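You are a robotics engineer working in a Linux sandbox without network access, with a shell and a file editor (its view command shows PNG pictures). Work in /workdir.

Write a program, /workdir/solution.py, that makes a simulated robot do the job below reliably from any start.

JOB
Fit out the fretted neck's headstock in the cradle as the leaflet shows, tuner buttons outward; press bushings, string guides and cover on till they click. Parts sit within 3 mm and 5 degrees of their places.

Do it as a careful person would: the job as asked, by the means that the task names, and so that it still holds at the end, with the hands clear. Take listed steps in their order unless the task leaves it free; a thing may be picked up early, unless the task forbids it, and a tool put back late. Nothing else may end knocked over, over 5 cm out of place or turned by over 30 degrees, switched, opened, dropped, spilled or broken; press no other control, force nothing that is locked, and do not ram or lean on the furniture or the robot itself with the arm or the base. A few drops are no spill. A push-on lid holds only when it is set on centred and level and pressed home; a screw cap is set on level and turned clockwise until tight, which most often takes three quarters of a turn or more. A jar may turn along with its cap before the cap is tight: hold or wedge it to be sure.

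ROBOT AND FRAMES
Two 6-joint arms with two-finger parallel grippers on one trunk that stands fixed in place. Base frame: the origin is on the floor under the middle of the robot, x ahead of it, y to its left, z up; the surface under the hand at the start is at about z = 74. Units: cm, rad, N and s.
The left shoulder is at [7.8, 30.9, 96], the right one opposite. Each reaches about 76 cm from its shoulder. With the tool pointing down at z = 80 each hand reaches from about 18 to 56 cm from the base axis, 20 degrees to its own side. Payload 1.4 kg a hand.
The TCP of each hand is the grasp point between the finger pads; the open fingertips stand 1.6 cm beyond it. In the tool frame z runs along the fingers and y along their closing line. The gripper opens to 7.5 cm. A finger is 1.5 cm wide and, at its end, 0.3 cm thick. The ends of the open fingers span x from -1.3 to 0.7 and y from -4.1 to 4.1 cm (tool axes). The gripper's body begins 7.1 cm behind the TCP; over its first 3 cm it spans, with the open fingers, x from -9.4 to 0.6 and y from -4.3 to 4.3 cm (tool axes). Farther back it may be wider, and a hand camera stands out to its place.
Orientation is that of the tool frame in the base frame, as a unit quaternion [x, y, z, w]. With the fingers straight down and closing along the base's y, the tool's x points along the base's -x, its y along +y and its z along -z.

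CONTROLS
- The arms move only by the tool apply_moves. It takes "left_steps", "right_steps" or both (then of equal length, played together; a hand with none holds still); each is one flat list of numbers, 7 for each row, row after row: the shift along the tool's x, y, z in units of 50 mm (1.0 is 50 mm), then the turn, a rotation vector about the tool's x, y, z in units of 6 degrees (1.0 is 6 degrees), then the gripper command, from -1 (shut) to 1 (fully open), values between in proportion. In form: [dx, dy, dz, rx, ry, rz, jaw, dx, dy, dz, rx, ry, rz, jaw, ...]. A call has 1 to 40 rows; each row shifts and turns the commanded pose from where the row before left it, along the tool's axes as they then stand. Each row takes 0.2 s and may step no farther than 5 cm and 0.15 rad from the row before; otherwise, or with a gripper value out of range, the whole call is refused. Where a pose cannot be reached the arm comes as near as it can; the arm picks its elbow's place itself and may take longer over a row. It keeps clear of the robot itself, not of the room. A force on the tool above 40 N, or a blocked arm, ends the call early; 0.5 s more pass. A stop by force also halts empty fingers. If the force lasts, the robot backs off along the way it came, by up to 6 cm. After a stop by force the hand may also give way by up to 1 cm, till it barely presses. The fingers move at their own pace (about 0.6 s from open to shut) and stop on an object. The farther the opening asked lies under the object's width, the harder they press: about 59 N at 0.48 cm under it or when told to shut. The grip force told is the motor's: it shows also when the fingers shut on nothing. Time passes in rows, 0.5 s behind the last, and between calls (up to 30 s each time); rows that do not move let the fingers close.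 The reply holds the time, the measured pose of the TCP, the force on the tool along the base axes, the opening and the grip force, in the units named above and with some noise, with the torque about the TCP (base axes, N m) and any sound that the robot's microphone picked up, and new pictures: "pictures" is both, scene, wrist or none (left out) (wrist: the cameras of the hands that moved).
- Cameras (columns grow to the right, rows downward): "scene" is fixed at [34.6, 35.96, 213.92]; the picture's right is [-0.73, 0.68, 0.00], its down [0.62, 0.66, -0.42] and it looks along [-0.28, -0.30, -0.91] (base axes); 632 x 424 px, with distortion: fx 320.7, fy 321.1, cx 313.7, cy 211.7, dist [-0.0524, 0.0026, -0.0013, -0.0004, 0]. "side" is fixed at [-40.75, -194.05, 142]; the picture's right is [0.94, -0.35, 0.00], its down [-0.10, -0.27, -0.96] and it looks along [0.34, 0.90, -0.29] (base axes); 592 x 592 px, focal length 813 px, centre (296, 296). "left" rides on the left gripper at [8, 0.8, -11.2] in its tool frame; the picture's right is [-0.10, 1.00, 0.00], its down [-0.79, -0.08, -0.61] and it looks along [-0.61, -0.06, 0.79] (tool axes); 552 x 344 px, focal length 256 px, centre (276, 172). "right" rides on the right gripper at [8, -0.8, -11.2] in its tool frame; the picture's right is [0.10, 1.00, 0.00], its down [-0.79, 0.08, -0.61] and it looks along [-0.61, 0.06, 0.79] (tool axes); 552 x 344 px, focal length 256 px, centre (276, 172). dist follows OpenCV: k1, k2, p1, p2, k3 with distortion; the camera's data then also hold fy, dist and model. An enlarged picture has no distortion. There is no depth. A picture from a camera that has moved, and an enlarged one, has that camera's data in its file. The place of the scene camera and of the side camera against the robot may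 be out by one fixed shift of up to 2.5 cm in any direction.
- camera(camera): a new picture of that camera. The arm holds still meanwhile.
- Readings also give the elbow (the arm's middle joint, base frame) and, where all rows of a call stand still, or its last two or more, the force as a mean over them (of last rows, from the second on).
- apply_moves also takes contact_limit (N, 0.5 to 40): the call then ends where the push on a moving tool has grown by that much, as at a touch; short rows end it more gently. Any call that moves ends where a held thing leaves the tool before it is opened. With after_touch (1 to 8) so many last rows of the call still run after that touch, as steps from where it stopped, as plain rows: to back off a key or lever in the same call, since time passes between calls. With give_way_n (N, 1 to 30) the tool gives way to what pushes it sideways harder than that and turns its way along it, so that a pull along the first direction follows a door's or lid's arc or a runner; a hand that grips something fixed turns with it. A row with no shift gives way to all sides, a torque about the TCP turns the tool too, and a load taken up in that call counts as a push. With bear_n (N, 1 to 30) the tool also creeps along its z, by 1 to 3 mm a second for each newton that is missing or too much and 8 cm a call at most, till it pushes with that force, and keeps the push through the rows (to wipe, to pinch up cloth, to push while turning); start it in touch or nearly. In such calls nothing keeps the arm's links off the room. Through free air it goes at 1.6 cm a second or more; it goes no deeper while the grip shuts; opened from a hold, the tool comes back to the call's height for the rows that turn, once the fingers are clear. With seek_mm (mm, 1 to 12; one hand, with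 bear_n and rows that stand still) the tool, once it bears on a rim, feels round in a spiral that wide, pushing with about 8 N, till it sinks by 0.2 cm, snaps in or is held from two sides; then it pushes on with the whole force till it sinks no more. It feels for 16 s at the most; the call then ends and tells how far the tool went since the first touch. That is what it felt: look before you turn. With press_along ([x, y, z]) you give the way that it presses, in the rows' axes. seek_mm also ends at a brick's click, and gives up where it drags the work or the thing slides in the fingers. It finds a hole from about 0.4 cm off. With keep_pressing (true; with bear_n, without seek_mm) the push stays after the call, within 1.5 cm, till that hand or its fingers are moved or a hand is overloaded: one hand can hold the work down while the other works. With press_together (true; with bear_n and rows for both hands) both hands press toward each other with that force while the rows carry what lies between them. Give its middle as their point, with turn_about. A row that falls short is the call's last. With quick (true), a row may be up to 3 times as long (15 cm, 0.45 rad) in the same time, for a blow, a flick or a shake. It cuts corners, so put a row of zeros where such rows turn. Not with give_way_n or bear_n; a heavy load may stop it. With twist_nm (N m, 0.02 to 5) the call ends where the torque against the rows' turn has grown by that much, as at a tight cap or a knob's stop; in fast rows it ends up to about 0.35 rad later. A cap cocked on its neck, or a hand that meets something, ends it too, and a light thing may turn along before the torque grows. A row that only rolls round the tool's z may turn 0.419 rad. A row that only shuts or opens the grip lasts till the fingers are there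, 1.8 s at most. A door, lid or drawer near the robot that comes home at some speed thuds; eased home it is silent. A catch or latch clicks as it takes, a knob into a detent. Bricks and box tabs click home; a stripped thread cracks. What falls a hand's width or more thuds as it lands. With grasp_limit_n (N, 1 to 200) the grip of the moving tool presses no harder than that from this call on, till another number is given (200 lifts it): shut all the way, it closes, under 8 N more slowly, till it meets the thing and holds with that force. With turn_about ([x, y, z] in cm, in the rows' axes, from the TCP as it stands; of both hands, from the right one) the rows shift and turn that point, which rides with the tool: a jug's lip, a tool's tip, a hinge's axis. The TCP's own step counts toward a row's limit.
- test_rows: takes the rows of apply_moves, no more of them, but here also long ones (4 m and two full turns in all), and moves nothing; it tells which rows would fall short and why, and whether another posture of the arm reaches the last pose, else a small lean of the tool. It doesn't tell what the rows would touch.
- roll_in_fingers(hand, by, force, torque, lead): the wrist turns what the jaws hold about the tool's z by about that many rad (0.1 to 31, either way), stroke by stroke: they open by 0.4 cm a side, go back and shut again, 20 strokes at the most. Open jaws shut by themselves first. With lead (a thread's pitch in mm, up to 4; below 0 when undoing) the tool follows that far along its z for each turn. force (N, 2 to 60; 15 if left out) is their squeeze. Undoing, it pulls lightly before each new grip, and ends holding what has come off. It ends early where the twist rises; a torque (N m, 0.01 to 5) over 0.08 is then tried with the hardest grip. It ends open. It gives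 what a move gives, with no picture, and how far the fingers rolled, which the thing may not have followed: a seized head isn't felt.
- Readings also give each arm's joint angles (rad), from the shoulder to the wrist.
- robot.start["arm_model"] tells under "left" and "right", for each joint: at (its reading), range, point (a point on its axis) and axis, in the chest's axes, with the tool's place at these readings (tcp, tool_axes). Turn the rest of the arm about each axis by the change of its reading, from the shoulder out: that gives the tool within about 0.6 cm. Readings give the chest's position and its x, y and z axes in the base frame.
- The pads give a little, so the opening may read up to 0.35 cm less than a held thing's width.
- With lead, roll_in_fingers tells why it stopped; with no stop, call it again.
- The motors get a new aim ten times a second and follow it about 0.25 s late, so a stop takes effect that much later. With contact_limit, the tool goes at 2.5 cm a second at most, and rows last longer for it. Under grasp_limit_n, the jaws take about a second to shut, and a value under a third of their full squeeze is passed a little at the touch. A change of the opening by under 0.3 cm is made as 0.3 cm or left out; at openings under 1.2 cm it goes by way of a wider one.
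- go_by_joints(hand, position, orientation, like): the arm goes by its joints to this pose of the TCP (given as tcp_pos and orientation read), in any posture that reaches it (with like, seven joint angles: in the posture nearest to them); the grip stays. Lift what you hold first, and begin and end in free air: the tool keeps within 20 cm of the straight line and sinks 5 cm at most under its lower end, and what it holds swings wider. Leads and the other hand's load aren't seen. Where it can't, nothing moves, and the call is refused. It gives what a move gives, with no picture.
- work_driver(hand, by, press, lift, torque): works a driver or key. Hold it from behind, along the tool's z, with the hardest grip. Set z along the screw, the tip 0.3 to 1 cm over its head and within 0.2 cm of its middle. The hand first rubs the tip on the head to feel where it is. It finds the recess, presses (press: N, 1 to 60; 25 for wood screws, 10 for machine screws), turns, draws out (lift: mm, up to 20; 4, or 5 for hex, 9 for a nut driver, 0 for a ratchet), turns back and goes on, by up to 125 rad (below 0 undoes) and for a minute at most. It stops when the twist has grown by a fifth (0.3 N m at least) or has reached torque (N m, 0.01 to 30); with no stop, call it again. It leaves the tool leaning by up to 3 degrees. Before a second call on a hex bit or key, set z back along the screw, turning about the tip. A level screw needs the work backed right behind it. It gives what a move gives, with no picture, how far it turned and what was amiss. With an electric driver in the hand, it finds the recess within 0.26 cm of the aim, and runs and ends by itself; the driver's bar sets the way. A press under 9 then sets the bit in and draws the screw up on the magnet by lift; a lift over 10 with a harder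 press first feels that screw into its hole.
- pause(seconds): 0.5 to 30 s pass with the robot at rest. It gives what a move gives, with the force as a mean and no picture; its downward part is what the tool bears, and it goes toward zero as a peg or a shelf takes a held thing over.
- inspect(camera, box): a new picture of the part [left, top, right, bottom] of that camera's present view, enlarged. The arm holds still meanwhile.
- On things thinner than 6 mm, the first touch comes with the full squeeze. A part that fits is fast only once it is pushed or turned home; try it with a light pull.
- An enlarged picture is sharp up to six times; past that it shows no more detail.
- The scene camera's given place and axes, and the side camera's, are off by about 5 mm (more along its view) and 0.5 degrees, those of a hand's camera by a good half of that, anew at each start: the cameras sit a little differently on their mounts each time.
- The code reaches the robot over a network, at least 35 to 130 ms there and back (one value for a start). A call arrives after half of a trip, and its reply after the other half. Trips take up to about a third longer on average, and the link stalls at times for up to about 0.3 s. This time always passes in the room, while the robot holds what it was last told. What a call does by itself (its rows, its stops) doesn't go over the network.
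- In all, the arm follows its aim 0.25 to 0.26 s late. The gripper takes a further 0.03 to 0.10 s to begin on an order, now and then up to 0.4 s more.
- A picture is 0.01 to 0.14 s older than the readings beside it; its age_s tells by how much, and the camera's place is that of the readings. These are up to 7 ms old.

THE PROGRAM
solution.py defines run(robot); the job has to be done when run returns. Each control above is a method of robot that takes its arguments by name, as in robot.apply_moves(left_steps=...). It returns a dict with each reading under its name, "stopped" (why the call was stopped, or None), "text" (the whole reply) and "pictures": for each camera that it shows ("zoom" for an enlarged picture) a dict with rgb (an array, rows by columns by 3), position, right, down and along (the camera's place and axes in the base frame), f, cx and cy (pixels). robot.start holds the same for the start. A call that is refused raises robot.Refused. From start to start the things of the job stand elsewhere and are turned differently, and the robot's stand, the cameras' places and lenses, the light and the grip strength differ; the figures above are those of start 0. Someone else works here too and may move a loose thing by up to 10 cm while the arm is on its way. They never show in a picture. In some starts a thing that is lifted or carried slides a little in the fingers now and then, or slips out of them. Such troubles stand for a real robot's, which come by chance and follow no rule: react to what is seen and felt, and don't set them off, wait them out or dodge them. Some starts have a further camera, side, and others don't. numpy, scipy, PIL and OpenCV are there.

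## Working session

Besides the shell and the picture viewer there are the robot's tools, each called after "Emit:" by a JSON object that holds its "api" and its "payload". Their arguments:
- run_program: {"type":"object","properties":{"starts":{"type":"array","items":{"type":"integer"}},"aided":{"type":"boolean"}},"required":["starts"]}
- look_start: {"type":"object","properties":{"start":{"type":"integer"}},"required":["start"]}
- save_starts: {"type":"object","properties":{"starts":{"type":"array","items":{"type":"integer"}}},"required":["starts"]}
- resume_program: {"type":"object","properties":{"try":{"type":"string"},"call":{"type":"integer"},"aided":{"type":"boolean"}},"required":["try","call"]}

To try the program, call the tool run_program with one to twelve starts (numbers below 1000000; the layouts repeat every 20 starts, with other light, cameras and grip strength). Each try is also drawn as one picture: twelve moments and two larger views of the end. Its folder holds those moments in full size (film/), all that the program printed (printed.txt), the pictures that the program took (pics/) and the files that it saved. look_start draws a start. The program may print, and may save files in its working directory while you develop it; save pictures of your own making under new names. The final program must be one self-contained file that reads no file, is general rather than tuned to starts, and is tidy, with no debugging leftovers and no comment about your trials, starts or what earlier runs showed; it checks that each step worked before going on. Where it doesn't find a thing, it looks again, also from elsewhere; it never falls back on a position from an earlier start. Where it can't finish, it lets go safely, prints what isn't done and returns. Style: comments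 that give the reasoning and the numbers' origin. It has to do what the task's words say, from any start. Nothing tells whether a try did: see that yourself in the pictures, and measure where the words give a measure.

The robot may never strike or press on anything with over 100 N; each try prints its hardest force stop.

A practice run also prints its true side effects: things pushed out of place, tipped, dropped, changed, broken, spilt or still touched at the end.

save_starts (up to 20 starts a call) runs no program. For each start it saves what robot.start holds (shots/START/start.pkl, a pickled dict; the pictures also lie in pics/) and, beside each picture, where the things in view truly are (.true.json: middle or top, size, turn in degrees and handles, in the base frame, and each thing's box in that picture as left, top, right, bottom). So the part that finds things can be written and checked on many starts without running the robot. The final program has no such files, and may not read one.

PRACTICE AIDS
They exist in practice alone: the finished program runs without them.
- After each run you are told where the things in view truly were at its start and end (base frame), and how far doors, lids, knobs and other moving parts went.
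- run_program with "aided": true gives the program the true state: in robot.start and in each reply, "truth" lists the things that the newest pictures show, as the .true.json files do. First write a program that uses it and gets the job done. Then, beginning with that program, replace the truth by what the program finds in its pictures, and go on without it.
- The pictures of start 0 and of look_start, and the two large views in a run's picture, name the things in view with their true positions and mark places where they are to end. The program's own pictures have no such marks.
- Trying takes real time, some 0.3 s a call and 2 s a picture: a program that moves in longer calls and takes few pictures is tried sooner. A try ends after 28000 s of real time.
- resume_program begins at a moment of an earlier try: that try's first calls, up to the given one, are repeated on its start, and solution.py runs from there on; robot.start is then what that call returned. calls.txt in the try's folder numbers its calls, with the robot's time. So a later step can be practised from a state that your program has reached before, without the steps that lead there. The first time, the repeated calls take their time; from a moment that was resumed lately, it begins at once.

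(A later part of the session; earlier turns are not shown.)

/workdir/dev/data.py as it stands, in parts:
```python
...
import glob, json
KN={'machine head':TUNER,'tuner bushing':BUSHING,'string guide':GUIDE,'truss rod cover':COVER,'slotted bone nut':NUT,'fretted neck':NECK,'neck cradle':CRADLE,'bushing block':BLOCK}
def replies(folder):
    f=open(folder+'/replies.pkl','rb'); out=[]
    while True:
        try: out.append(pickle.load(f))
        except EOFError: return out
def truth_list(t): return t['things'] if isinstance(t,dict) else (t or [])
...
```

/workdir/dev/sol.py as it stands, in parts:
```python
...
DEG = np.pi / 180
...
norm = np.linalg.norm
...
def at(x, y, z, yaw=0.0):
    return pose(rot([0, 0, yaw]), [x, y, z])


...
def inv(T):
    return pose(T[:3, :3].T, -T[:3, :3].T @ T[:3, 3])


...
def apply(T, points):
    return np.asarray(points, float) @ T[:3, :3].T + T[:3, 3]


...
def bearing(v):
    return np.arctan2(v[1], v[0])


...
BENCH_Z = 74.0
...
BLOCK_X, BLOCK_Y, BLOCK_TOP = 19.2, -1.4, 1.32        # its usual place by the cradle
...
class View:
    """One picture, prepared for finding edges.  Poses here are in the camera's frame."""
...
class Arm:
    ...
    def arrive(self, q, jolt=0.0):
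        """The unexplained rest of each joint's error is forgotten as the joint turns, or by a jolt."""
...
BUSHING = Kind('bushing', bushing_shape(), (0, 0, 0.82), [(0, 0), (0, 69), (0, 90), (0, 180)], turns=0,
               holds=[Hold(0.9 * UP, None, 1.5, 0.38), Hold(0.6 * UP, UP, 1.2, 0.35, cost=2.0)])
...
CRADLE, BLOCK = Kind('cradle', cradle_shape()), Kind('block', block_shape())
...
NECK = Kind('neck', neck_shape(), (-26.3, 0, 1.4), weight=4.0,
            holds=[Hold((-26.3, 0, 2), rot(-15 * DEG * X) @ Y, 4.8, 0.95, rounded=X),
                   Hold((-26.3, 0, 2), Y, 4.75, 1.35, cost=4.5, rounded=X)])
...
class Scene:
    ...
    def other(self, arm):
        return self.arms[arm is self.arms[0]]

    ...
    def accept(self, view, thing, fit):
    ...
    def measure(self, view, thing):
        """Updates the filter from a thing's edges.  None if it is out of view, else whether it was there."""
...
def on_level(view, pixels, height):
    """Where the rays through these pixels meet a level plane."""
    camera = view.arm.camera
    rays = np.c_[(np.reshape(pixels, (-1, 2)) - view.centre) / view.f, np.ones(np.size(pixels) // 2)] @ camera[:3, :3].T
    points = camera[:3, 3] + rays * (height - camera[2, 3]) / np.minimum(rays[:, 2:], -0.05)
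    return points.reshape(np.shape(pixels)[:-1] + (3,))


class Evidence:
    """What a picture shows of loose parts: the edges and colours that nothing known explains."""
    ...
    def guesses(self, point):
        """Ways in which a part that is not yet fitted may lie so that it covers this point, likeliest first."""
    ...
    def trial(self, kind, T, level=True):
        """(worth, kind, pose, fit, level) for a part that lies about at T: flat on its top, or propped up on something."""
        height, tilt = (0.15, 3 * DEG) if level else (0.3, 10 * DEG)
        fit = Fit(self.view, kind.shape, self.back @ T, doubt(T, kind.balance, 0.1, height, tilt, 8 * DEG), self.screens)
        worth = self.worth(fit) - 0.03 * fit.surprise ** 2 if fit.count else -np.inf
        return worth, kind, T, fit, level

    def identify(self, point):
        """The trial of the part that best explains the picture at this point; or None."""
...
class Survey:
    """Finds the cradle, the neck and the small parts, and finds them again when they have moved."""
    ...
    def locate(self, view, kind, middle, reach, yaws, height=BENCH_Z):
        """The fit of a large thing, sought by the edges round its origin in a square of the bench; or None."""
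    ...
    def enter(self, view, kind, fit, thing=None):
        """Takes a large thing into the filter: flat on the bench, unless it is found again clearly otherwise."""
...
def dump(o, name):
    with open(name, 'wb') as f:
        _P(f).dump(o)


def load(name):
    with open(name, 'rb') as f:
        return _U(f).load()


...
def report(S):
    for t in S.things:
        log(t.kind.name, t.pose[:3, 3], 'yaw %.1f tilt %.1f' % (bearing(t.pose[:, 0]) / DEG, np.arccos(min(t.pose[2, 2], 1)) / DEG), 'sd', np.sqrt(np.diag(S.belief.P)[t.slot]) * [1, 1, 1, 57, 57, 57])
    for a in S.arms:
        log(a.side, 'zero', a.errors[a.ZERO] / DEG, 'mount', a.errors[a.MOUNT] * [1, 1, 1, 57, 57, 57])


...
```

```bash
cd /workdir/dev && cat > /tmp/t.py <<'E'
from data import *
import glob, collections
rng=np.random.default_rng(0)
H=collections.defaultdict(list)
for d in sorted(glob.glob('../runs/026_start*')):
    if d.endswith('1001'): continue
    fs=sorted(glob.glob(d+'/snap/*.pkl'))[17:]
    for f in fs[::5]:
        D=load(f)
        S=D['scene']; v=View(D['picture']); v.arm=D['arm']
        for t in (S.cradle,S.neck,S.block):
            if t:
                fit=S.fit(v,t)
                if fit.count>=20:
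                    H[t.kind.name+('-held' if t.holder in S.arms else '')].append((fit.support,fit.count,fit.surprise,f))
                    S.measure(v,t)
pickle.dump(dict(H),open('/tmp/H.pkl','wb'))
for k,v in H.items():
    a=np.array([x[:3] for x in v])
    for lo,hi in ((20,60),(60,150),(150,9999)):
        b=a[(a[:,1]>=lo)&(a[:,1]<hi)]
        if len(b): print(k,lo,hi,len(b),'support pct 1,3,10,50',np.percentile(b[:,0],[1,3,10,50]).round(2),'z 50,90,99',np.percentile(b[:,2],[50,90,99]).round(1))
    print([(round(x[0],2),x[1],round(x[2],1),x[3][17:]) for x in sorted(v)[:8] if x[1]>60])
E
time python3 - < /tmp/t.py
```

```text
[c0 p0 cpu64]       failed neck left s0.16 n294 z1.0
[c0 p0 cpu91]       failed neck right s0.78 n133 z7.9
[c0 p0 cpu92]       failed neck left s0.78 n235 z6.6
[c0 p0 cpu92]       failed neck left s0.74 n234 z7.1
[c0 p0 cpu92]       failed neck left s0.64 n236 z6.1
[c0 p0 cpu93]       failed neck left s0.72 n225 z6.3
[c0 p0 cpu93]       failed neck left s0.69 n269 z7.3
[c0 p0 cpu105]       failed neck right s0.64 n280 z6.5
[c0 p0 cpu123]       failed neck left s0.64 n287 z8.9
[c0 p0 cpu124]       failed neck left s0.71 n357 z11.6
block 20 60 53 support pct 1,3,10,50 [0.51 0.62 0.75 0.92] z 50,90,99 [0.8 2.1 3. ]
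block 60 150 96 support pct 1,3,10,50 [0.34 0.36 0.55 0.86] z 50,90,99 [1.5 2.3 3.3]
block 150 9999 116 support pct 1,3,10,50 [0.53 0.58 0.63 0.79] z 50,90,99 [1.5 2.9 3.5]
[(np.float64(0.32), 67, np.float64(1.8), '154/snap/368.pkl'), (np.float64(0.34), 78, np.float64(2.0), '1004/snap/583.pkl'), (np.float64(0.36), 91, np.float64(1.6), '140/snap/433.pkl'), (np.float64(0.36), 107, np.float64(2.9), '146/snap/253.pkl'), (np.float64(0.4), 141, np.float64(0.9), '1003/snap/498.pkl'), (np.float64(0.4), 147, np.float64(1.4), '1004/snap/573.pkl'), (np.float64(0.41), 117, np.float64(2.3), '1004/snap/593.pkl')]
neck 20 60 11 support pct 1,3,10,50 [0.43 0.49 0.7  0.84] z 50,90,99 [1.3 1.6 1.8]
neck 60 150 95 support pct 1,3,10,50 [0.7  0.74 0.78 0.88] z 50,90,99 [1.4 2.9 5.9]
neck 150 9999 471 support pct 1,3,10,50 [0.48 0.54 0.61 0.75] z 50,90,99 [1.7 3.5 6.5]
[(np.float64(0.16), 294, np.float64(1.0), '1009/snap/308.pkl'), (np.float64(0.35), 228, np.float64(2.8), '146/snap/488.pkl'), (np.float64(0.41), 299, np.float64(1.1), '1004/snap/698.pkl'), (np.float64(0.47), 373, np.float64(3.8), '152/snap/478.pkl'), (np.float64(0.48), 242, np.float64(1.8), '147/snap/273.pkl'), (np.float64(0.48), 367, np.float64(1.3), '152/snap/473.pkl'), (np.float64(0.49), 369, np.float64(1.7), '140/snap/433.pkl')]
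cradle 20 60 142 support pct 1,3,10,50 [0.16 0.22 0.5  0.85] z 50,90,99 [1.2 2.5 4.3]
cradle 60 150 183 support pct 1,3,10,50 [0.24 0.31 0.51 0.83] z 50,90,99 [1.6 3.5 4.7]
cradle 150 9999 342 support pct 1,3,10,50 [0.46 0.55 0.66 0.77] z 50,90,99 [1.4 2.3 3.4]
[(np.float64(0.2), 74, np.float64(2.0), '1002/snap/338.pkl'), (np.float64(0.23), 141, np.float64(1.6), '140/snap/408.pkl'), (np.float64(0.24), 143, np.float64(1.2), '140/snap/403.pkl')]
neck-held 60 150 24 support pct 1,3,10,50 [0.79 0.81 0.82 0.88] z 50,90,99 [0.9 1.3 1.8]
neck-held 150 9999 29 support pct 1,3,10,50 [0.67 0.68 0.71 0.75] z 50,90,99 [1.5 2.1 2.6]
[(np.float64(0.66), 470, np.float64(1.5), '1009/snap/223.pkl'), (np.float64(0.69), 468, np.float64(1.7), '1009/snap/233.pkl'), (np.float64(0.69), 521, np.float64(1.7), '1004/snap/228.pkl'), (np.float64(0.71), 490, np.float64(1.4), '1004/snap/238.pkl'), (np.float64(0.71), 512, np.float64(1.3), '134/snap/168.pkl'), (np.float64(0.72), 487, np.float64(1.5), '1003/snap/168.pkl'), (np.float64(0.72), 431, np.float64(1.6), '1003/snap/228.pkl'), (np.float64(0.73), 442, np.float64(0.9), '1003/snap/218.pkl')]
real	1m11.300s
user	2m19.617s
sys	0m0.873s
```

```bash
cd /workdir/dev && cat > /tmp/t2.py <<'E'
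from data import *
import glob, collections
for d in sorted(glob.glob('../runs/02[2-6]_start*')):
    if not os.path.exists(d+'/replies.pkl'): continue
    R=replies(d); seen=[]; ev=[]
    for c,n,a,r in R:
        L=truth_list(r.get('truth'))
        if not L or 'left_tcp_pos' not in r: continue
        tcp=np.array([r['left_tcp_pos'],r['right_tcp_pos']])
        for t in L:
            if t['name'] not in KN: continue
            p=np.array(t['centre'])
            if not any(nm==t['name'] and norm(p-q)<1.0 for nm,q in seen):
                seen.append((t['name'],p))
                if c>170 and p[2]<76.4 and norm(tcp-p,axis=1).min()>5 and (t['name'] in('neck cradle','fretted neck','bushing block','truss rod cover','slotted bone nut')) and sum(nm==t['name'] for nm,q in seen)>1: ev.append((c,t['name'],p.tolist(),round(norm(tcp-p,axis=1).min())))
    if ev: print(d[8:],ev[:5])
E
time python3 - < /tmp/t2.py
```

```text
022_start104 [(1857, 'slotted bone nut', [41.0, 16.7, 74.6], 12)]
022_start105 [(930, 'truss rod cover', [29.4, -4.1, 74.6], 14)]
025_start1003 [(1386, 'truss rod cover', [43.0, -4.7, 74.6], 10)]
026_start1001 [(237, 'truss rod cover', [45.1, 9.1, 74.6], 24), (335, 'truss rod cover', [49.3, 7.8, 74.6], 10)]
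026_start1003 [(926, 'slotted bone nut', [53.9, 17.2, 76.0], 8), (1422, 'truss rod cover', [38.8, 0.5, 74.6], 10), (1572, 'slotted bone nut', [41.6, -7.1, 74.3], 11)]
026_start140 [(1422, 'truss rod cover', [50.0, 25.1, 74.6], 8)]
real	0m25.964s
user	0m25.750s
sys	0m0.300s
```

```bash
cd /workdir/dev && cat > /tmp/t.py <<'E'
from data import *
import glob
K=float(sys.argv[1]) if len(sys.argv)>1 else 16
def take(S,f):
    D=load(f); a=[x for x in S.arms if x.side==D['arm'].side][0]
    a.aim,a.centre,a.width=D['arm'].aim,D['arm'].centre,D['arm'].width
    a.arrive(D['arm'].q)
    o=S.other(a); b=D['scene'].other(D['arm']); o.aim,o.centre,o.width=b.aim,b.centre,b.width; o.arrive(b.q)
    v=View(D['picture']); v.arm=a
    return v
for d in sorted(glob.glob('../runs/02[456]_start*')):
    fs=sorted(glob.glob(d+'/snap/*.pkl'))
    S=load(fs[4])['scene']; U=Survey(S); out=[]
    acc=S.accept
    def soft(view,thing,fit):
        fit.slack=fit.slack*K; acc(view,thing,fit)
    S.accept=soft
    for f in fs[4:6]:
        view=take(S,f)
        for t in S.things: S.measure(view,t)
        if not S.cradle and (fit := U.locate(view, CRADLE, (50, 2), 18, np.array([84, 90, 96]) * DEG)): S.cradle = U.enter(view, CRADLE, fit); out.append('C%2d'%(fit.support*100))
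        if not S.neck and (fit := U.locate(view, NECK, (36, -7), 20, np.arange(78, 103, 6) * DEG)): S.neck = U.enter(view, NECK, fit); out.append('N%2d'%(fit.support*100))
    del S.accept
    for f in fs[6:11 if d.endswith('024_start110') else 16]:
        v=take(S,f); o=[]
        for t in (S.cradle,S.neck):
            if t:
                fit=S.fit(v,t)
                o.append('%2d/%d'%(fit.support*100,min(fit.surprise,9)) if fit.count>=20 else '    ')
                if fit.count>=20 and fit.support>0.55 and fit.surprise<6: S.accept(v,t,fit)
        out.append(' '.join(o))
    print(d[8:].replace('start','').ljust(9),'|'.join(out),'yaw %.1f'%(bearing(S.cradle.T[:,0])/DEG-90),(inv(S.cradle.T)@S.neck.pose)[:2,3].round(2),flush=True)
E
time python3 - 16 < /tmp/t.py
```

```text
024_100   C86|N82|78/0     |86/1 89/0|82/0 85/0|83/1     |87/1     |82/1 96/0|87/1 84/1|88/1 86/2|84/1 95/1|87/0      yaw -0.0 [-8.63 14.56]
024_104   C80|N82|67/1     |79/1 84/1|81/0 82/0|84/1     |83/0     |90/0 94/0|92/1 87/1|92/0 91/1|89/0 93/1|88/0      yaw 0.1 [-8.47 15.05]
024_106   C93|N79|85/0     |98/1 88/1|88/1 86/1|87/0     |91/1     |79/1     |98/0 82/2|93/1 80/1|80/1     |85/1      yaw -0.6 [-13.52  18.16]
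024_107   C93|N86|87/0     |84/1 94/0|90/1 90/1|87/1     |90/2     |84/0 92/0|96/2 86/1|91/1 90/1|86/1 87/0|90/1      yaw 0.5 [-9.97 13.25]
024_108   C91|N86|80/1     |87/1 92/0|87/0 84/0|85/1     |89/1     |88/1     |90/2 89/1|89/2 87/1|86/1 94/1|90/0      yaw 1.4 [-7.48 15.21]
024_109   C93|N88|81/1     |86/1 93/1|87/0 87/0|88/1     |90/1     |87/0     |93/2 83/1|90/0 85/1|85/0     |90/0      yaw 0.5 [-12.07  14.36]
024_110   C64|N87|82/3     |86/0 93/1|85/0 87/1|87/1     |86/0      yaw 0.7 [-7.08 16.52]
024_111   C93|N88|83/1     |98/1 94/0|91/1 91/1|88/1     |88/1     |88/1     |97/1 93/1|97/1 93/1|92/1     |90/0      yaw 1.1 [-8.5  19.13]
024_112   C88|N82|83/0     |80/1 90/0|83/0 86/0|85/0     |88/2     |84/1     |97/1 82/1|92/1 90/1|88/1     |88/1      yaw 0.1 [-13.5   16.63]
024_114   C85|N83|86/1     |77/1 88/1|84/0 83/0|83/0     |82/1     |89/0     |91/1 88/1|89/1 82/1|85/0 89/1|87/0      yaw -0.1 [-9.21 14.68]
024_116   N89|C77|86/0     |82/1 93/0|87/0 90/0|90/0     |85/0 89/0|92/2 95/0|93/1 90/1|90/1 92/0|88/1 90/0|87/0      yaw -1.2 [-8.83 12.78]
024_119   N87|C78|82/1     |87/1 86/1|85/0 87/1|87/1     |86/0     |83/3     |94/1 80/1|86/0 81/1|83/0     |83/0      yaw -1.4 [-13.91  13.91]
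025_1001  N84|C82|86/1     |81/1 91/1|86/0 82/0|88/0     |86/0 92/0|92/2     |92/1 88/0|88/1 91/1|89/0 90/1|91/0      yaw 1.0 [-7.55 13.54]
025_1002  C87|N85|84/0     |94/0 91/1|84/0 85/0|87/0     |85/1     |89/1     |92/1 85/2|92/1 82/1|89/1     |85/0      yaw -0.2 [-9.85 19.1 ]
025_1003  C89|N84|85/1     |85/0 89/1|87/0 83/0|86/1     |84/1     |80/2     |85/0 81/1|83/1 81/1|86/2 86/0|84/1      yaw -0.2 [-7.01 15.8 ]
025_1005  C94|N80|81/0     |88/2 92/0|91/1 90/1|88/1     |89/1     |84/1     |94/0 86/1|94/2 84/1|86/1     |88/0      yaw -1.1 [-8.69 17.52]
025_120   C90|N80|82/0     |84/1 92/0|87/0 87/0|86/0     |90/1     |81/1 96/0|87/0 79/1|87/1 83/1|84/1 94/1|85/0      yaw 0.2 [-8.63 14.55]
025_126   C86|N84|79/0     |98/1 89/1|68/0 88/1|84/1     |87/1     |85/1     |98/0 85/2|95/1 83/1|86/2     |89/1      yaw -0.4 [-13.5   18.18]
025_129   C91|N83|80/1     |82/1 85/1|83/0 85/0|87/0     |91/1     |86/0     |93/2 84/1|92/1 88/1|85/0     |89/0      yaw 0.5 [-12.08  14.34]
025_130   C66|N90|49/2     |94/3 93/1|92/1 90/1|88/1     |87/2 94/1|88/1     |88/1 90/2|87/1 91/2|90/1     |89/0      yaw 0.7 [-7.08 16.5 ]
025_131   C92|N88|82/1     |94/1 94/0|91/1 92/1|87/1     |88/1     |89/1     |98/1 94/1|96/1 92/1|89/0     |91/0      yaw 0.8 [-8.5  19.12]
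025_132   C88|N90|83/0     |89/1 89/0|85/0 87/0|84/0     |87/1     |90/1     |98/2 92/1|94/1 92/1|91/1     |88/1      yaw 0.2 [-13.5   16.64]
025_134   C81|N78|82/0     |74/0 81/0|81/1 81/0|80/0     |81/1     |86/1     |83/0 84/1|84/1 86/1|84/0 93/1|87/0      yaw 0.1 [-9.21 14.67]
025_138   C85|N86|82/0     |84/1 91/0|79/0 89/0|86/1     |79/0     |89/0 96/0|93/0 90/1|89/1 90/1|90/1 89/0|90/0      yaw -0.1 [-8.84 13.15]
026_1001  C66|N83|86/4 90/1|82/1 91/1|85/0 85/0|87/1     |87/1 94/0|92/3 97/0|92/1 89/0|87/1 90/1|89/1 86/1|88/0      yaw 0.8 [-7.55 13.53]
026_1002  C87|N86|84/0     |90/0 90/1|83/0 85/1|87/0     |85/0     |88/1     |93/1 85/2|92/1 82/2|90/1     |85/0      yaw -0.2 [-9.85 19.11]
026_1003  C89|N84|86/1     |83/0 88/1|89/0 83/1|86/0     |84/1     |81/2     |86/0 80/1|84/1 82/1|86/2 87/1|84/1      yaw -0.3 [-7.02 15.79]
026_1004  C80|N88|58/2     |84/2 91/0|84/2 88/1|87/2     |86/0     |86/1 91/0|87/0 86/2|85/1 88/1|87/0 93/0|84/0      yaw 0.2 [-8.49 15.07]
026_1008  C86|N86|82/1     |97/1 92/0|87/0 90/1|85/0     |87/1 88/0|91/1     |95/3 95/1|93/1 93/1|91/2 93/1|90/0      yaw 1.4 [-7.49 15.21]
026_1009  C89|N78|79/1     |79/1 87/0|83/0 79/1|85/1     |90/2     |83/0     |92/2 81/1|89/0 82/1|82/0     |86/1      yaw 0.4 [-12.06  14.35]
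026_134   C81|N79|82/0     |73/0 81/0|81/0 80/0|81/0     |81/1     |86/1     |83/0 84/1|84/1 86/1|84/0 94/1|88/0      yaw -0.1 [-9.21 14.67]
026_140   C88|N85|81/0     |88/1 90/0|85/0 87/0|85/1     |91/1     |87/1 97/0|95/1 86/1|92/1 84/1|86/1 95/0|90/0      yaw 0.0 [-8.62 14.55]
026_146   C89|N87|80/0     |96/1 87/1|79/1 90/1|85/1     |89/1     |84/1     |98/1 82/2|95/1 87/1|86/2     |90/0      yaw -0.3 [-13.51  18.18]
026_147   C88|N77|80/0     |80/1 89/0|79/1 89/1|85/1     |86/2     |77/1 91/1|91/2 81/1|89/1 81/1|82/2 83/1|84/0 96/0 yaw 0.5 [-9.96 13.25]
026_152   C89|N78|86/0     |97/1 92/0|86/1 89/1|84/0     |88/1     |85/1     |95/1 86/2|87/1 86/1|87/1     |83/0      yaw 0.2 [-13.53  16.67]
026_154   C84|N88|88/1     |82/0 92/1|88/0 90/0|86/1     |84/1     |92/0     |95/1 93/1|89/1 92/1|90/1 96/0|90/0      yaw 0.1 [-9.22 14.68]
real	0m55.494s
user	0m59.397s
sys	0m0.176s
```

```bash
cd /workdir/dev && cat > /tmp/t2.py <<'E'
from data import *
import glob, collections
for d in sorted(glob.glob('../runs/02[2-6]_start*')):
    if not os.path.exists(d+'/replies.pkl'): continue
    R=replies(d); last={}
    for c,n,a,r in R:
        for t in truth_list(r.get('truth')):
            if t['name']=='machine head' and abs(t['centre'][2]-77.9)<0.15: last[tuple(np.round(np.array(t['centre'][:2])/1.9).astype(int))]=(c,round(abs(t['yaw'])-90))
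            if t['name'] in('truss rod cover','slotted bone nut','fretted neck') and t['centre'][2]>78: last[t['name'][:5]]=(c,t['centre'][2],t['yaw'],t['tilt'])
    print(d[8:].replace('start',''),[v[1] for k,v in last.items() if type(k) is tuple],[(k,)+v[1:] for k,v in last.items() if type(k) is str])
E
python3 - < /tmp/t2.py
```

```text
022_100 [-1, 0, 0, -1, 0, 0] [('frett', 78.4, -90.0, 0)]
022_101 [0, 0, 0, 0, -1, 0, 0, 89, 0, -1] [('frett', 78.4, -90.0, 0), ('truss', 78.4, 90.0, 0), ('slott', 79.6, -91.0, 0)]
022_102 [0, -1, 0, 0, 0, 0, 0, 0, 0] [('frett', 78.4, -90.0, 0), ('truss', 78.4, -90.0, 0), ('slott', 79.6, -89.0, 0)]
022_103 [0, 0, 0, 0, 0, -50, 0] [('frett', 78.4, -90.0, 0), ('truss', 78.4, 90.0, 0), ('slott', 79.6, -90.0, 0)]
022_104 [0, 0, 0, 0, 0, 0, 0, 0] [('frett', 78.4, -90.0, 0), ('slott', 79.6, -90.0, 0)]
022_105 [0, 0, 0, 0, 1, 0] [('frett', 78.4, -90.0, 0), ('truss', 78.4, 90.0, 0), ('slott', 79.6, 89.0, 0)]
022_106 [0, 0, 0, 0, 1, -1] [('frett', 78.4, -90.0, 0), ('truss', 78.4, 91.0, 0), ('slott', 79.6, -90.0, 0)]
022_107 [0, 0, 0, 0, 0, 0] [('frett', 78.4, -90.0, 0), ('slott', 79.6, -90.0, 0)]
022_113 [0, -1, 0, 0, 0, 0, 0, 49, 0, 0] [('frett', 78.4, -90.0, 0), ('truss', 78.4, -90.0, 0), ('slott', 79.6, -90.0, 0)]
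022_115 [0, -1, 0, 1, 0, 1] [('frett', 78.4, -90.0, 0), ('truss', 78.4, -90.0, 0), ('slott', 79.6, 90.0, 0)]
022_117 [1, 0, 0, -1, -85, 0, -41, 0] [('frett', 78.4, -90.0, 0), ('truss', 78.4, -90.0, 0), ('slott', 79.6, 90.0, 0)]
022_118 [0, 0, 0, 0, 0, 0] [('frett', 78.4, -90.0, 0), ('truss', 78.4, 89.0, 0), ('slott', 79.6, 91.0, 0)]
024_100 [-1, 0, 0, 0, 0, 0] [('frett', 78.4, -90.0, 0), ('truss', 78.4, 90.0, 0), ('slott', 79.6, 91.0, 0)]
024_104 [0, 0, 0, 0, 0, 0, 0, 0] [('frett', 78.4, -90.0, 0), ('slott', 79.6, -89.0, 0)]
024_106 [0, 0, 1, -1, -1, -1] [('frett', 78.4, -90.0, 0), ('truss', 78.4, 90.0, 0), ('slott', 79.6, -89.0, 0)]
024_107 [0, 0, 0, -1, 0, 0] [('frett', 78.4, -90.0, 0), ('slott', 79.6, -89.0, 0)]
024_108 [-1, 0, 0, 0, 1, -1] [('frett', 78.4, -90.0, 0), ('truss', 78.4, 90.0, 0), ('slott', 79.6, -91.0, 0)]
024_109 [0, 0, 0, 0, 1, 1] [('frett', 78.4, -90.0, 0), ('truss', 78.4, -91.0, 0), ('slott', 79.6, 91.0, 0)]
024_110 [0, 0, 0, 0, 0, 0] [('frett', 78.4, -90.0, 0)]
024_111 [0, 1, -1, 1, 0, 0] [('frett', 78.4, -90.0, 0), ('truss', 78.4, 90.0, 0), ('slott', 79.6, -90.0, 0)]
024_112 [0, 0, 0, 0, 0, 0] [('frett', 78.4, -90.0, 0), ('slott', 79.6, -89.0, 0)]
024_114 [0, 0, 0, 0, 0, -1] [('frett', 78.4, -90.0, 0)]
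024_116 [0, 0, 0, 0, 0, 0, 1] [('frett', 78.4, -90.0, 0), ('truss', 78.4, 89.0, 0), ('slott', 79.6, 90.0, 0)]
024_119 [0, 0, 0, 0, 0, 0, 0, 0] [('frett', 78.4, -90.0, 0), ('truss', 78.4, -88.0, 0), ('slott', 79.6, -90.0, 0)]
025_1001 [0, 0, 0, 1, 1, 0, 0] []
025_1002 [0, 0, -1, 0, 0, 0, 0, 0, 0] [('frett', 78.4, -90.0, 0)]
025_1003 [0, 0, 0, 0, 0, -71, 0] [('frett', 78.4, -90.0, 0), ('truss', 81.2, -161.0, 0)]
025_1005 [-1, 0, 0, 0, 1, 0] [('frett', 78.4, -90.0, 0), ('truss', 78.4, 90.0, 0), ('slott', 79.6, 89.0, 0)]
025_120 [-1, -1, 0, 0, 0, 0] [('frett', 78.4, -90.0, 0), ('truss', 78.4, 91.0, 0), ('slott', 79.6, 90.0, 0)]
025_126 [0, 0, 0, 0, 0, 0] [('frett', 78.4, -90.0, 0), ('truss', 78.4, 90.0, 0), ('slott', 79.6, -90.0, 0)]
025_129 [0, -2, -1, 0, 0, 0] [('frett', 78.4, -90.0, 0), ('truss', 78.4, -90.0, 0), ('slott', 79.6, 90.0, 0)]
025_130 [0, 0, 0, 0, 0, 0] [('frett', 78.4, -90.0, 0), ('truss', 78.4, 89.0, 0), ('slott', 79.6, -90.0, 0)]
025_131 [0, 0, 0, 0, 0, 0] [('frett', 78.4, -90.0, 0), ('truss', 78.4, 90.0, 0), ('slott', 79.6, -90.0, 0)]
025_132 [1, 1, 0, 1, 0, 0, -1, -1, -1] [('frett', 78.4, -89.0, 0), ('slott', 79.6, -89.0, 0)]
025_134 [0, -1, -1, 0, 0, 0] [('frett', 78.4, -90.0, 0), ('truss', 78.3, -41.0, 47)]
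025_138 [0, 0, 0, 0, 0, 0] [('frett', 78.4, -90.0, 0), ('truss', 78.4, 89.0, 0), ('slott', 79.6, -91.0, 0)]
026_1001 [-1, -3, 1, 0, 1, 23, 64, 0, -69, 5, -41, 0] []
026_1002 [0, 0, 0, 0, 0, 0, 0] [('frett', 78.4, -90.0, 0)]
026_1003 [0, 0, 0, 0, 0, -71, 0] [('frett', 78.4, -90.0, 0), ('truss', 78.4, -90.0, 0), ('slott', 79.6, -90.0, 0)]
026_1004 [0, 0, 0, 0, 0, 0, -52, -30, 0] [('frett', 78.4, -90.0, 0), ('slott', 79.6, -90.0, 0)]
026_1008 [-1, 0, 0, -1, 0, 0] [('frett', 78.4, -90.0, 0), ('truss', 78.4, 89.0, 0), ('slott', 79.6, -91.0, 0)]
026_1009 [0, 0, 0, 0, 1, 88, 0] [('frett', 78.4, -90.0, 0), ('truss', 78.4, -90.0, 0), ('slott', 79.6, 90.0, 0)]
026_134 [0, -1, 0, 0, 1, 0] [('frett', 78.4, -90.0, 0), ('truss', 78.4, 90.0, 0), ('slott', 79.6, 90.0, 0)]
026_140 [-1, 0, 1, 0, 0, 1] [('frett', 78.4, -90.0, 0), ('truss', 78.4, -90.0, 0), ('slott', 79.6, 90.0, 0)]
026_146 [-1, 0, 1, -1, 0, 0] [('frett', 78.4, -90.0, 0), ('slott', 79.6, -89.0, 0)]
026_147 [0, 0, 0, 0, 0, 0] [('frett', 78.4, -90.0, 0), ('truss', 78.4, 90.0, 0), ('slott', 79.6, -89.0, 0)]
026_152 [0, 0, 0, 0, 0, 0] [('frett', 78.4, -90.0, 0), ('truss', 78.4, -90.0, 0), ('slott', 79.6, -89.0, 0)]
026_154 [-1, 0, 0, -1, 1, 0] [('frett', 78.4, -90.0, 0), ('truss', 78.4, 90.0, 0), ('slott', 79.6, 90.0, 0)]
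```

```bash
cd /workdir && sed -n '/^class View/,/def project/p' src/3_vision.py && cat src/6_evidence.py
```

```text
class View:
    """One picture, prepared for finding edges.  Poses here are in the camera's frame."""

    def __init__(self, picture):
        self.rgb = np.asarray(picture['rgb'], np.float32)
        self.f, self.centre = picture['f'], np.array([picture['cx'], picture['cy']]) - 0.5
        self.size = np.array(self.rgb.shape[1::-1])
        # Edges in brightness and in two colour differences, relative to the local brightness, so
        # that exposure and colour cast hardly matter.
        red, green, blue = cv2.split(cv2.GaussianBlur(self.rgb, (0, 0), 0.8))
        light = (red + green + blue) / 3
        scale = 1 / (cv2.GaussianBlur(light, (0, 0), 6) + 25)
        self.tensor = 0
        for layer in (light, 2 * (red - green), 1.5 * (green - blue)):
            gx, gy = (cv2.Sobel(layer, -1, i, 1 - i, scale=1 / 8) * scale for i in (1, 0))
            self.tensor = self.tensor + cv2.merge([gx * gx, gx * gy, gy * gy])
        # Grain sets the strength below which an edge counts for little.
        grain = np.sqrt(np.median((self.tensor[::4, ::4, 0] + self.tensor[::4, ::4, 2])))
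        self.soft = max(0.025, 2.5 * grain)
        self.coarse = {}

    def project(self, points):


# ----------------------------------------------------------------------------- finding things

def on_level(view, pixels, height):
    """Where the rays through these pixels meet a level plane."""
    camera = view.arm.camera
    rays = np.c_[(np.reshape(pixels, (-1, 2)) - view.centre) / view.f, np.ones(np.size(pixels) // 2)] @ camera[:3, :3].T
    points = camera[:3, 3] + rays * (height - camera[2, 3]) / np.minimum(rays[:, 2:], -0.05)
    return points.reshape(np.shape(pixels)[:-1] + (3,))


class Evidence:
    """What a picture shows of loose parts: the edges and colours that nothing known explains."""

    def __init__(self, scene, view, sought=None):
        self.scene, self.view, self.back = scene, view, inv(view.arm.camera)
        self.screens = scene.screens(view, sought)
        self.scale = view.f / norm(on_level(view, view.size / 2, BENCH_Z) - view.arm.camera[:3, 3])
        self.cell = int(np.clip(self.scale / 10, 2, 6))
        self.ground, lines = self.grounds()
        margin = np.ones((1 + 2 * int(1.5 + 0.06 * self.scale),) * 2, np.uint8)
        self.free = cv2.erode(((self.ground > 0) & (lines == 0)).astype(np.uint8), margin).astype(np.float32)
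        self.colours = self.finishes()

    def grounds(self):
        """Labels for the open tops (1 beyond the bench, 2 bench, 3 and up the large things), and the edges known on them."""
        view = self.view
        ground, lines = np.ones(view.tensor.shape[:2], np.uint8), np.zeros(view.tensor.shape[:2], np.uint8)
        view.fill(ground, apply(self.back @ self.scene.cradle.T, oblong(BENCH_X, BENCH_Y, 0)), 2)
        tops = {CRADLE.shape: [oblong((BOARD_END - BOARD_LENGTH, BOARD_END), span(0, BOARD_HALF), BOARD_TOP),
                               oblong((PLATE_BACK, PLATE_FRONT), span(0, PLATE_HALF), PLATE_TOP)],
                BLOCK.shape: [oblong(span(0, BLOCK_HALF_X), span(0, BLOCK_HALF_Y), BLOCK_TOP)],
                NECK.shape: [level(HEAD_OUTLINE, HEAD_TOP)]}
        holes = {CRADLE.shape: [oblong(span(x, POCKET_HALF), span(y, POCKET_HALF), PLATE_TOP) for x, y in POSTS],
                 NECK.shape: [ring(HOLE_RADIUS, HEAD_TOP, x, y) for x, y in POSTS]
                 + [oblong(span(RECESS_X, RECESS_HALF_X), span(0, RECESS_HALF_Y), HEAD_TOP)]}
        label = 3
        for shape, T, _ in self.screens:
            for solid in shape.solids:
                view.fill(ground, apply(T, solid.corners), 0)
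            for top in tops.get(shape, []):
                view.fill(ground, apply(T, top), label)
                label += 1
            for hole in holes.get(shape, []):
                view.fill(ground, apply(T, hole), 0)
            if shape in tops:
                x, y = view.project(apply(T, view.edges(shape, T, step=2)[0])).round().astype(int).T
                lines[y, x] = 1
                for solid in shape.solids:
                    if solid.finish:
                        view.fill(lines, apply(T, solid.corners), 1)
        return ground, lines

    def finishes(self):
        """For each finish, how much a pixel speaks for it rather than for the top beneath (-0.5 to 1)."""
        view = self.view
        red, green, blue = cv2.split(cv2.GaussianBlur(view.rgb, (0, 0), 1))
        total = red + green + blue + 30
        tint = cv2.merge([(red - blue) / total, (green - red) / total, np.log(total)])
        usual, sigma = np.zeros_like(tint), 2 * self.scale / 8
        small, labels = view.shrink(tint, 8), cv2.resize(self.ground, tuple(view.size // 8), interpolation=cv2.INTER_NEAREST)
        for label in np.unique(labels[labels > 0]):
            mean = np.median(small[labels == label], axis=0)
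            for _ in range(2):                        # a local mean that leaves out what differs
                weight = (labels == label) * np.exp(-(((small - mean) / [0.05, 0.03, 0.4]) ** 2).sum(2)).astype(np.float32) + 1e-6
                mean = cv2.GaussianBlur(small * weight[..., None], (0, 0), sigma) / cv2.GaussianBlur(weight, (0, 0), sigma)[..., None]
            usual[self.ground == label] = cv2.resize(mean, tuple(view.size))[self.ground == label]
        yellow, greenish, light = cv2.split(tint - usual)
        # Shadows only darken, and by less than half.
        odd = (yellow / 0.07) ** 2 + (greenish / 0.04) ** 2 + (np.maximum(light, 0) / 0.3) ** 2 + (np.maximum(-light - 0.5, 0) / 0.3) ** 2
        odd = odd / (1 + odd)
        gold = np.clip(np.minimum(yellow - 0.05, tint[..., 0] - 0.17) / 0.1, 0, 1)
        pale = np.clip(light / 0.4 + 0.7, 0, 1)
        maps = np.array([0.7 * odd + 0.8 * gold - 0.5, 1.3 * odd * pale - gold - 0.45, 1.1 * odd - gold - 0.3])
        return maps * (self.ground > 0)

    def spots(self):
        """Places with unexplained edges in more than one direction, the plainest first."""
        view = self.view
        energy = view.tensor[..., 0] + view.tensor[..., 2]
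        free = self.free * (self.ground > 1)
        weight = free * energy / (energy + (2 * view.soft) ** 2) ** 2
        xx, xy, yy = cv2.split(cv2.GaussianBlur(view.tensor * weight[..., None], (0, 0), 0.45 * self.scale))
        corner = (xx + yy) / 2 - np.hypot((xx - yy) / 2, xy)
        corner += 0.08 * cv2.GaussianBlur(np.maximum(self.colours.max(0), 0) * free, (0, 0), 0.45 * self.scale)
        top = cv2.dilate(corner, np.ones((int(2 * self.scale) | 1,) * 2, np.uint8))
        y, x = np.nonzero((corner == top) & (top > 0.03))
        return [self.lift(np.array([x[i], y[i]]), 0.8) for i in np.argsort(-top[y, x])]

    def lift(self, pixel, height):
        """The point on a pixel's ray at this height over whatever lies beneath it."""
        for z in np.arange(5, -0.05, -0.05):
            point = on_level(self.view, pixel, BENCH_Z + z + height)
            if self.scene.floor(point) >= BENCH_Z + z - 0.025:
                break
        return point

    def guesses(self, point):
        """Ways in which a part that is not yet fitted may lie so that it covers this point, likeliest first."""
        view, cell, found = self.view, self.cell, []
        edge_maps = view.edge_maps(cell) * view.shrink(self.free, cell)
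        colour_maps = np.array([view.shrink(layer, cell) for layer in self.colours])
        floor = self.scene.floor(point)
        for kind in collections.Counter(KIT) - collections.Counter(part.kind for part in self.scene.parts if part.holder):
            cells = int(0.8 * kind.shape.radius * self.scale / cell) + 2
            for rank, rest in enumerate(kind.rests):
                turns = kind.turns if abs(rest[2, 2]) > 0.99 else 1
                count = int(np.ceil((8 + 8 * kind.shape.radius) / turns)) if turns else 1
                for yaw in np.arange(count) * 2 * np.pi / count / max(turns, 1):
                    T = self.back @ at(point[0], point[1], floor, yaw) @ rest
                    points, normals = view.edges(kind.shape, T, step=1.5 * cell)
                    if len(points) >= 12:
                        pixels, layers = view.surface(kind.shape, T, 2 * cell)
                        score = view.votes(edge_maps, normals, view.project(apply(T, points)), cells, cell) - 0.2 * len(points)
                        score += 0.5 * view.votes(colour_maps, layers, pixels, cells, cell) - (rank > 0)
                        found.append((score.max(), kind, rank, yaw, view.project(apply(T, kind.balance)) + peak(score, cell)))
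        return sorted(found, key=lambda entry: -entry[0])

    def worth(self, fit):
        """How much a fitted part explains, in cm of outline."""
        view = self.view
        pixels, layers = view.surface(fit.shape, fit.T, 2)
        x, y = np.clip(pixels.round().astype(int), 0, view.size - 1).T
        colour = 2.5 * self.colours[layers, y, x].sum() * (2 / self.scale) ** 2
        x, y = fit.pixels.round().astype(int).T
        return colour + ((fit.match - 0.4) * (0.3 + 0.7 * self.free[y, x])).sum() * 4 / self.scale

    def trial(self, kind, T, level=True):
        """(worth, kind, pose, fit, level) for a part that lies about at T: flat on its top, or propped up on something."""
        height, tilt = (0.15, 3 * DEG) if level else (0.3, 10 * DEG)
        fit = Fit(self.view, kind.shape, self.back @ T, doubt(T, kind.balance, 0.1, height, tilt, 8 * DEG), self.screens)
        worth = self.worth(fit) - 0.03 * fit.surprise ** 2 if fit.count else -np.inf
        return worth, kind, T, fit, level

    def identify(self, point):
        """The trial of the part that best explains the picture at this point; or None."""
        found, tried, guesses = [], [], self.guesses(point)
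        for score, kind, rank, yaw, pixel in guesses:
            if tried.count(kind) < 4 and score > 0.4 * guesses[0][0]:
                tried.append(kind)
                rest = kind.rests[rank]
                height = apply(rest, kind.balance)[2]
                # On the very edge of a top, the ray may just miss the top that bears the part.
                places = [self.lift(pixel + self.scale * np.array(shift), height) for shift in ((0, 0), (0.3, 0), (-0.3, 0), (0, 0.3), (0, -0.3))]
                for floor in {round(self.scene.floor(place), 2) for place in places}:
                    place = on_level(self.view, pixel, floor + height)
                    worth, *trial = self.trial(kind, at(*place[:2], floor, yaw) @ rest)
                    found.append((worth - 0.3 * (rank > 0) - 0.3 * (abs(floor - self.scene.floor(place)) > 0.1), *trial))
        if not found:
            return None
        found.sort(key=lambda entry: -entry[0])
        _, kind, T, _, _ = best = found[0]
        if kind is NUT:                               # its grooves match one step off, too
            best = max([best] + [self.trial(kind, T @ at(0, y, 0)) for y in span(0, GROOVE_STEP)], key=lambda entry: entry[0])
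        propped = max((self.trial(kind, T, level=False) for _, kind, T, _, _ in [best] + found[1:3]), key=lambda entry: entry[0])
        return propped if propped[0] > 1.1 * best[0] + 0.5 else best
```

```bash
cd /workdir/dev && cat > /tmp/t.py <<'E'
from data import *
for n in (429,437,446,453,459,467,475):
    D=load('../runs/026_start1004/snap/%03d.pkl'%n); S=D['scene']; v=View(D['picture']); v.arm=D['arm']
    for t in S.things:
        if t.kind is BLOCK: S.measure(v,t)
    E=Evidence(S,v); p=np.array([57.8,22,76.1])
    G=E.guesses(p)
    print(n,[(round(g[0],1),g[1].name[:3],g[2]) for g in G[:7]])
    r=E.identify(p)
    tl=lambda fit: np.arccos((v.arm.camera@fit.T)[2,2])/DEG
    print('   ->',r[1].name,round(r[0],1),round(r[3].support,2),round(tl(r[3])),r[4])
    o=[]
    for rank in range(4):
        g=[g for g in G if g[1] is BUSHING and g[2]==rank][0]
        rest=BUSHING.rests[rank]; h=apply(rest,BUSHING.balance)[2]; fl=BENCH_Z+BLOCK_TOP
        T=at(*on_level(v,g[4],fl+h)[:2],fl,g[3])@rest
        for lev in (True,False):
            w,_,_,fit,_=E.trial(BUSHING,T,lev); o.append('%d%s w%.1f s%.2f t%.0f'%(rank,'L' if lev else 'P',w,fit.support,tl(fit)))
    print('     ',' | '.join(o))
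print([t for t in truth_list(D['truth']) if 'bushing' in t['name'] and abs(t['centre'][1]-22)<2])
E
python3 - < /tmp/t.py
```

```text
429 [(np.float32(92.4), 'bus', 0), (np.float32(89.8), 'bus', 2), (np.float32(88.3), 'bus', 3), (np.float32(87.4), 'bus', 1), (np.float32(86.4), 'bus', 2), (np.float32(85.8), 'bus', 1), (np.float32(83.9), 'bus', 1)]
   -> bushing 8.1 0.51 6 True
      0L w8.1 s0.51 t6 | 0P w8.3 s0.55 t11 | 1L w6.9 s0.42 t63 | 1P w8.1 s0.52 t54 | 2L w-inf s0.00 t90 | 2P w-inf s0.00 t91 | 3L w7.2 s0.48 t176 | 3P w4.5 s0.26 t150
437 [(np.float32(94.1), 'bus', 0), (np.float32(89.4), 'bus', 2), (np.float32(88.2), 'bus', 1), (np.float32(87.6), 'bus', 3), (np.float32(86.7), 'bus', 2), (np.float32(83.3), 'bus', 1), (np.float32(82.5), 'bus', 1)]
   -> bushing 7.5 0.47 7 True
      0L w7.5 s0.47 t7 | 0P w7.9 s0.51 t11 | 1L w7.2 s0.45 t62 | 1P w7.2 s0.44 t59 | 2L w7.1 s0.44 t92 | 2P w5.7 s0.34 t98 | 3L w7.0 s0.44 t176 | 3P w7.0 s0.46 t157
446 [(np.float32(93.6), 'bus', 0), (np.float32(92.0), 'bus', 1), (np.float32(91.8), 'bus', 2), (np.float32(86.8), 'bus', 3), (np.float32(86.1), 'bus', 2), (np.float32(84.6), 'bus', 1), (np.float32(84.6), 'bus', 1)]
   -> bushing 8.4 0.54 9 True
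      0L w8.4 s0.54 t9 | 0P w8.4 s0.54 t11 | 1L w7.0 s0.42 t63 | 1P w5.9 s0.34 t53 | 2L w-inf s0.00 t91 | 2P w5.8 s0.34 t100 | 3L w7.0 s0.45 t176 | 3P w4.4 s0.26 t149
453 [(np.float32(50.0), 'bus', 0), (np.float32(46.3), 'bus', 2), (np.float32(46.3), 'bus', 1), (np.float32(45.0), 'bus', 1), (np.float32(44.6), 'bus', 2), (np.float32(43.8), 'bus', 1), (np.float32(43.6), 'bus', 2)]
   -> bushing 5.7 0.51 71 True
      0L w4.3 s0.34 t4 | 0P w4.3 s0.36 t11 | 1L w4.8 s0.40 t65 | 1P w5.4 s0.45 t55 | 2L w4.7 s0.41 t91 | 2P w4.4 s0.37 t92 | 3L w5.0 s0.45 t177 | 3P w3.8 s0.30 t152
459 [(np.float32(47.0), 'bus', 0), (np.float32(46.8), 'bus', 2), (np.float32(46.0), 'bus', 1), (np.float32(45.3), 'bus', 2), (np.float32(45.0), 'bus', 1), (np.float32(43.4), 'bus', 1), (np.float32(42.9), 'bus', 2)]
   -> bushing 5.4 0.49 71 True
      0L w4.3 s0.34 t7 | 0P w4.8 s0.38 t8 | 1L w5.7 s0.49 t71 | 1P w5.0 s0.43 t66 | 2L w4.5 s0.38 t89 | 2P w4.8 s0.40 t90 | 3L w5.0 s0.42 t178 | 3P w3.6 s0.29 t150
467 [(np.float32(91.4), 'bus', 0), (np.float32(90.0), 'bus', 2), (np.float32(88.3), 'bus', 1), (np.float32(87.7), 'bus', 3), (np.float32(87.3), 'bus', 2), (np.float32(83.3), 'bus', 1), (np.float32(83.2), 'bus', 1)]
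   -> bushing 8.3 0.55 9 True
      0L w8.3 s0.55 t9 | 0P w8.4 s0.55 t10 | 1L w7.1 s0.43 t63 | 1P w7.8 s0.49 t57 | 2L w7.3 s0.68 t94 | 2P w6.7 s0.42 t102 | 3L w7.6 s0.49 t174 | 3P w4.3 s0.26 t150
475 [(np.float32(93.2), 'bus', 0), (np.float32(89.6), 'bus', 2), (np.float32(89.0), 'bus', 3), (np.float32(88.7), 'bus', 1), (np.float32(86.1), 'bus', 2), (np.float32(85.7), 'bus', 1), (np.float32(83.0), 'bus', 1)]
   -> bushing 8.1 0.54 8 True
      0L w8.1 s0.54 t8 | 0P w8.7 s0.57 t11 | 1L w6.7 s0.42 t62 | 1P w6.9 s0.41 t57 | 2L w-inf s0.00 t91 | 2P w6.8 s0.41 t100 | 3L w7.4 s0.48 t177 | 3P w6.2 s0.41 t156
[{'name': 'tuner bushing', 'centre': [56.9, 21.9, 76.3], 'size': [1.5, 1.5, 1.2], 'yaw': 7.0, 'tilt': 144, 'foot_top_z': [75.2, 77.4]}]
```

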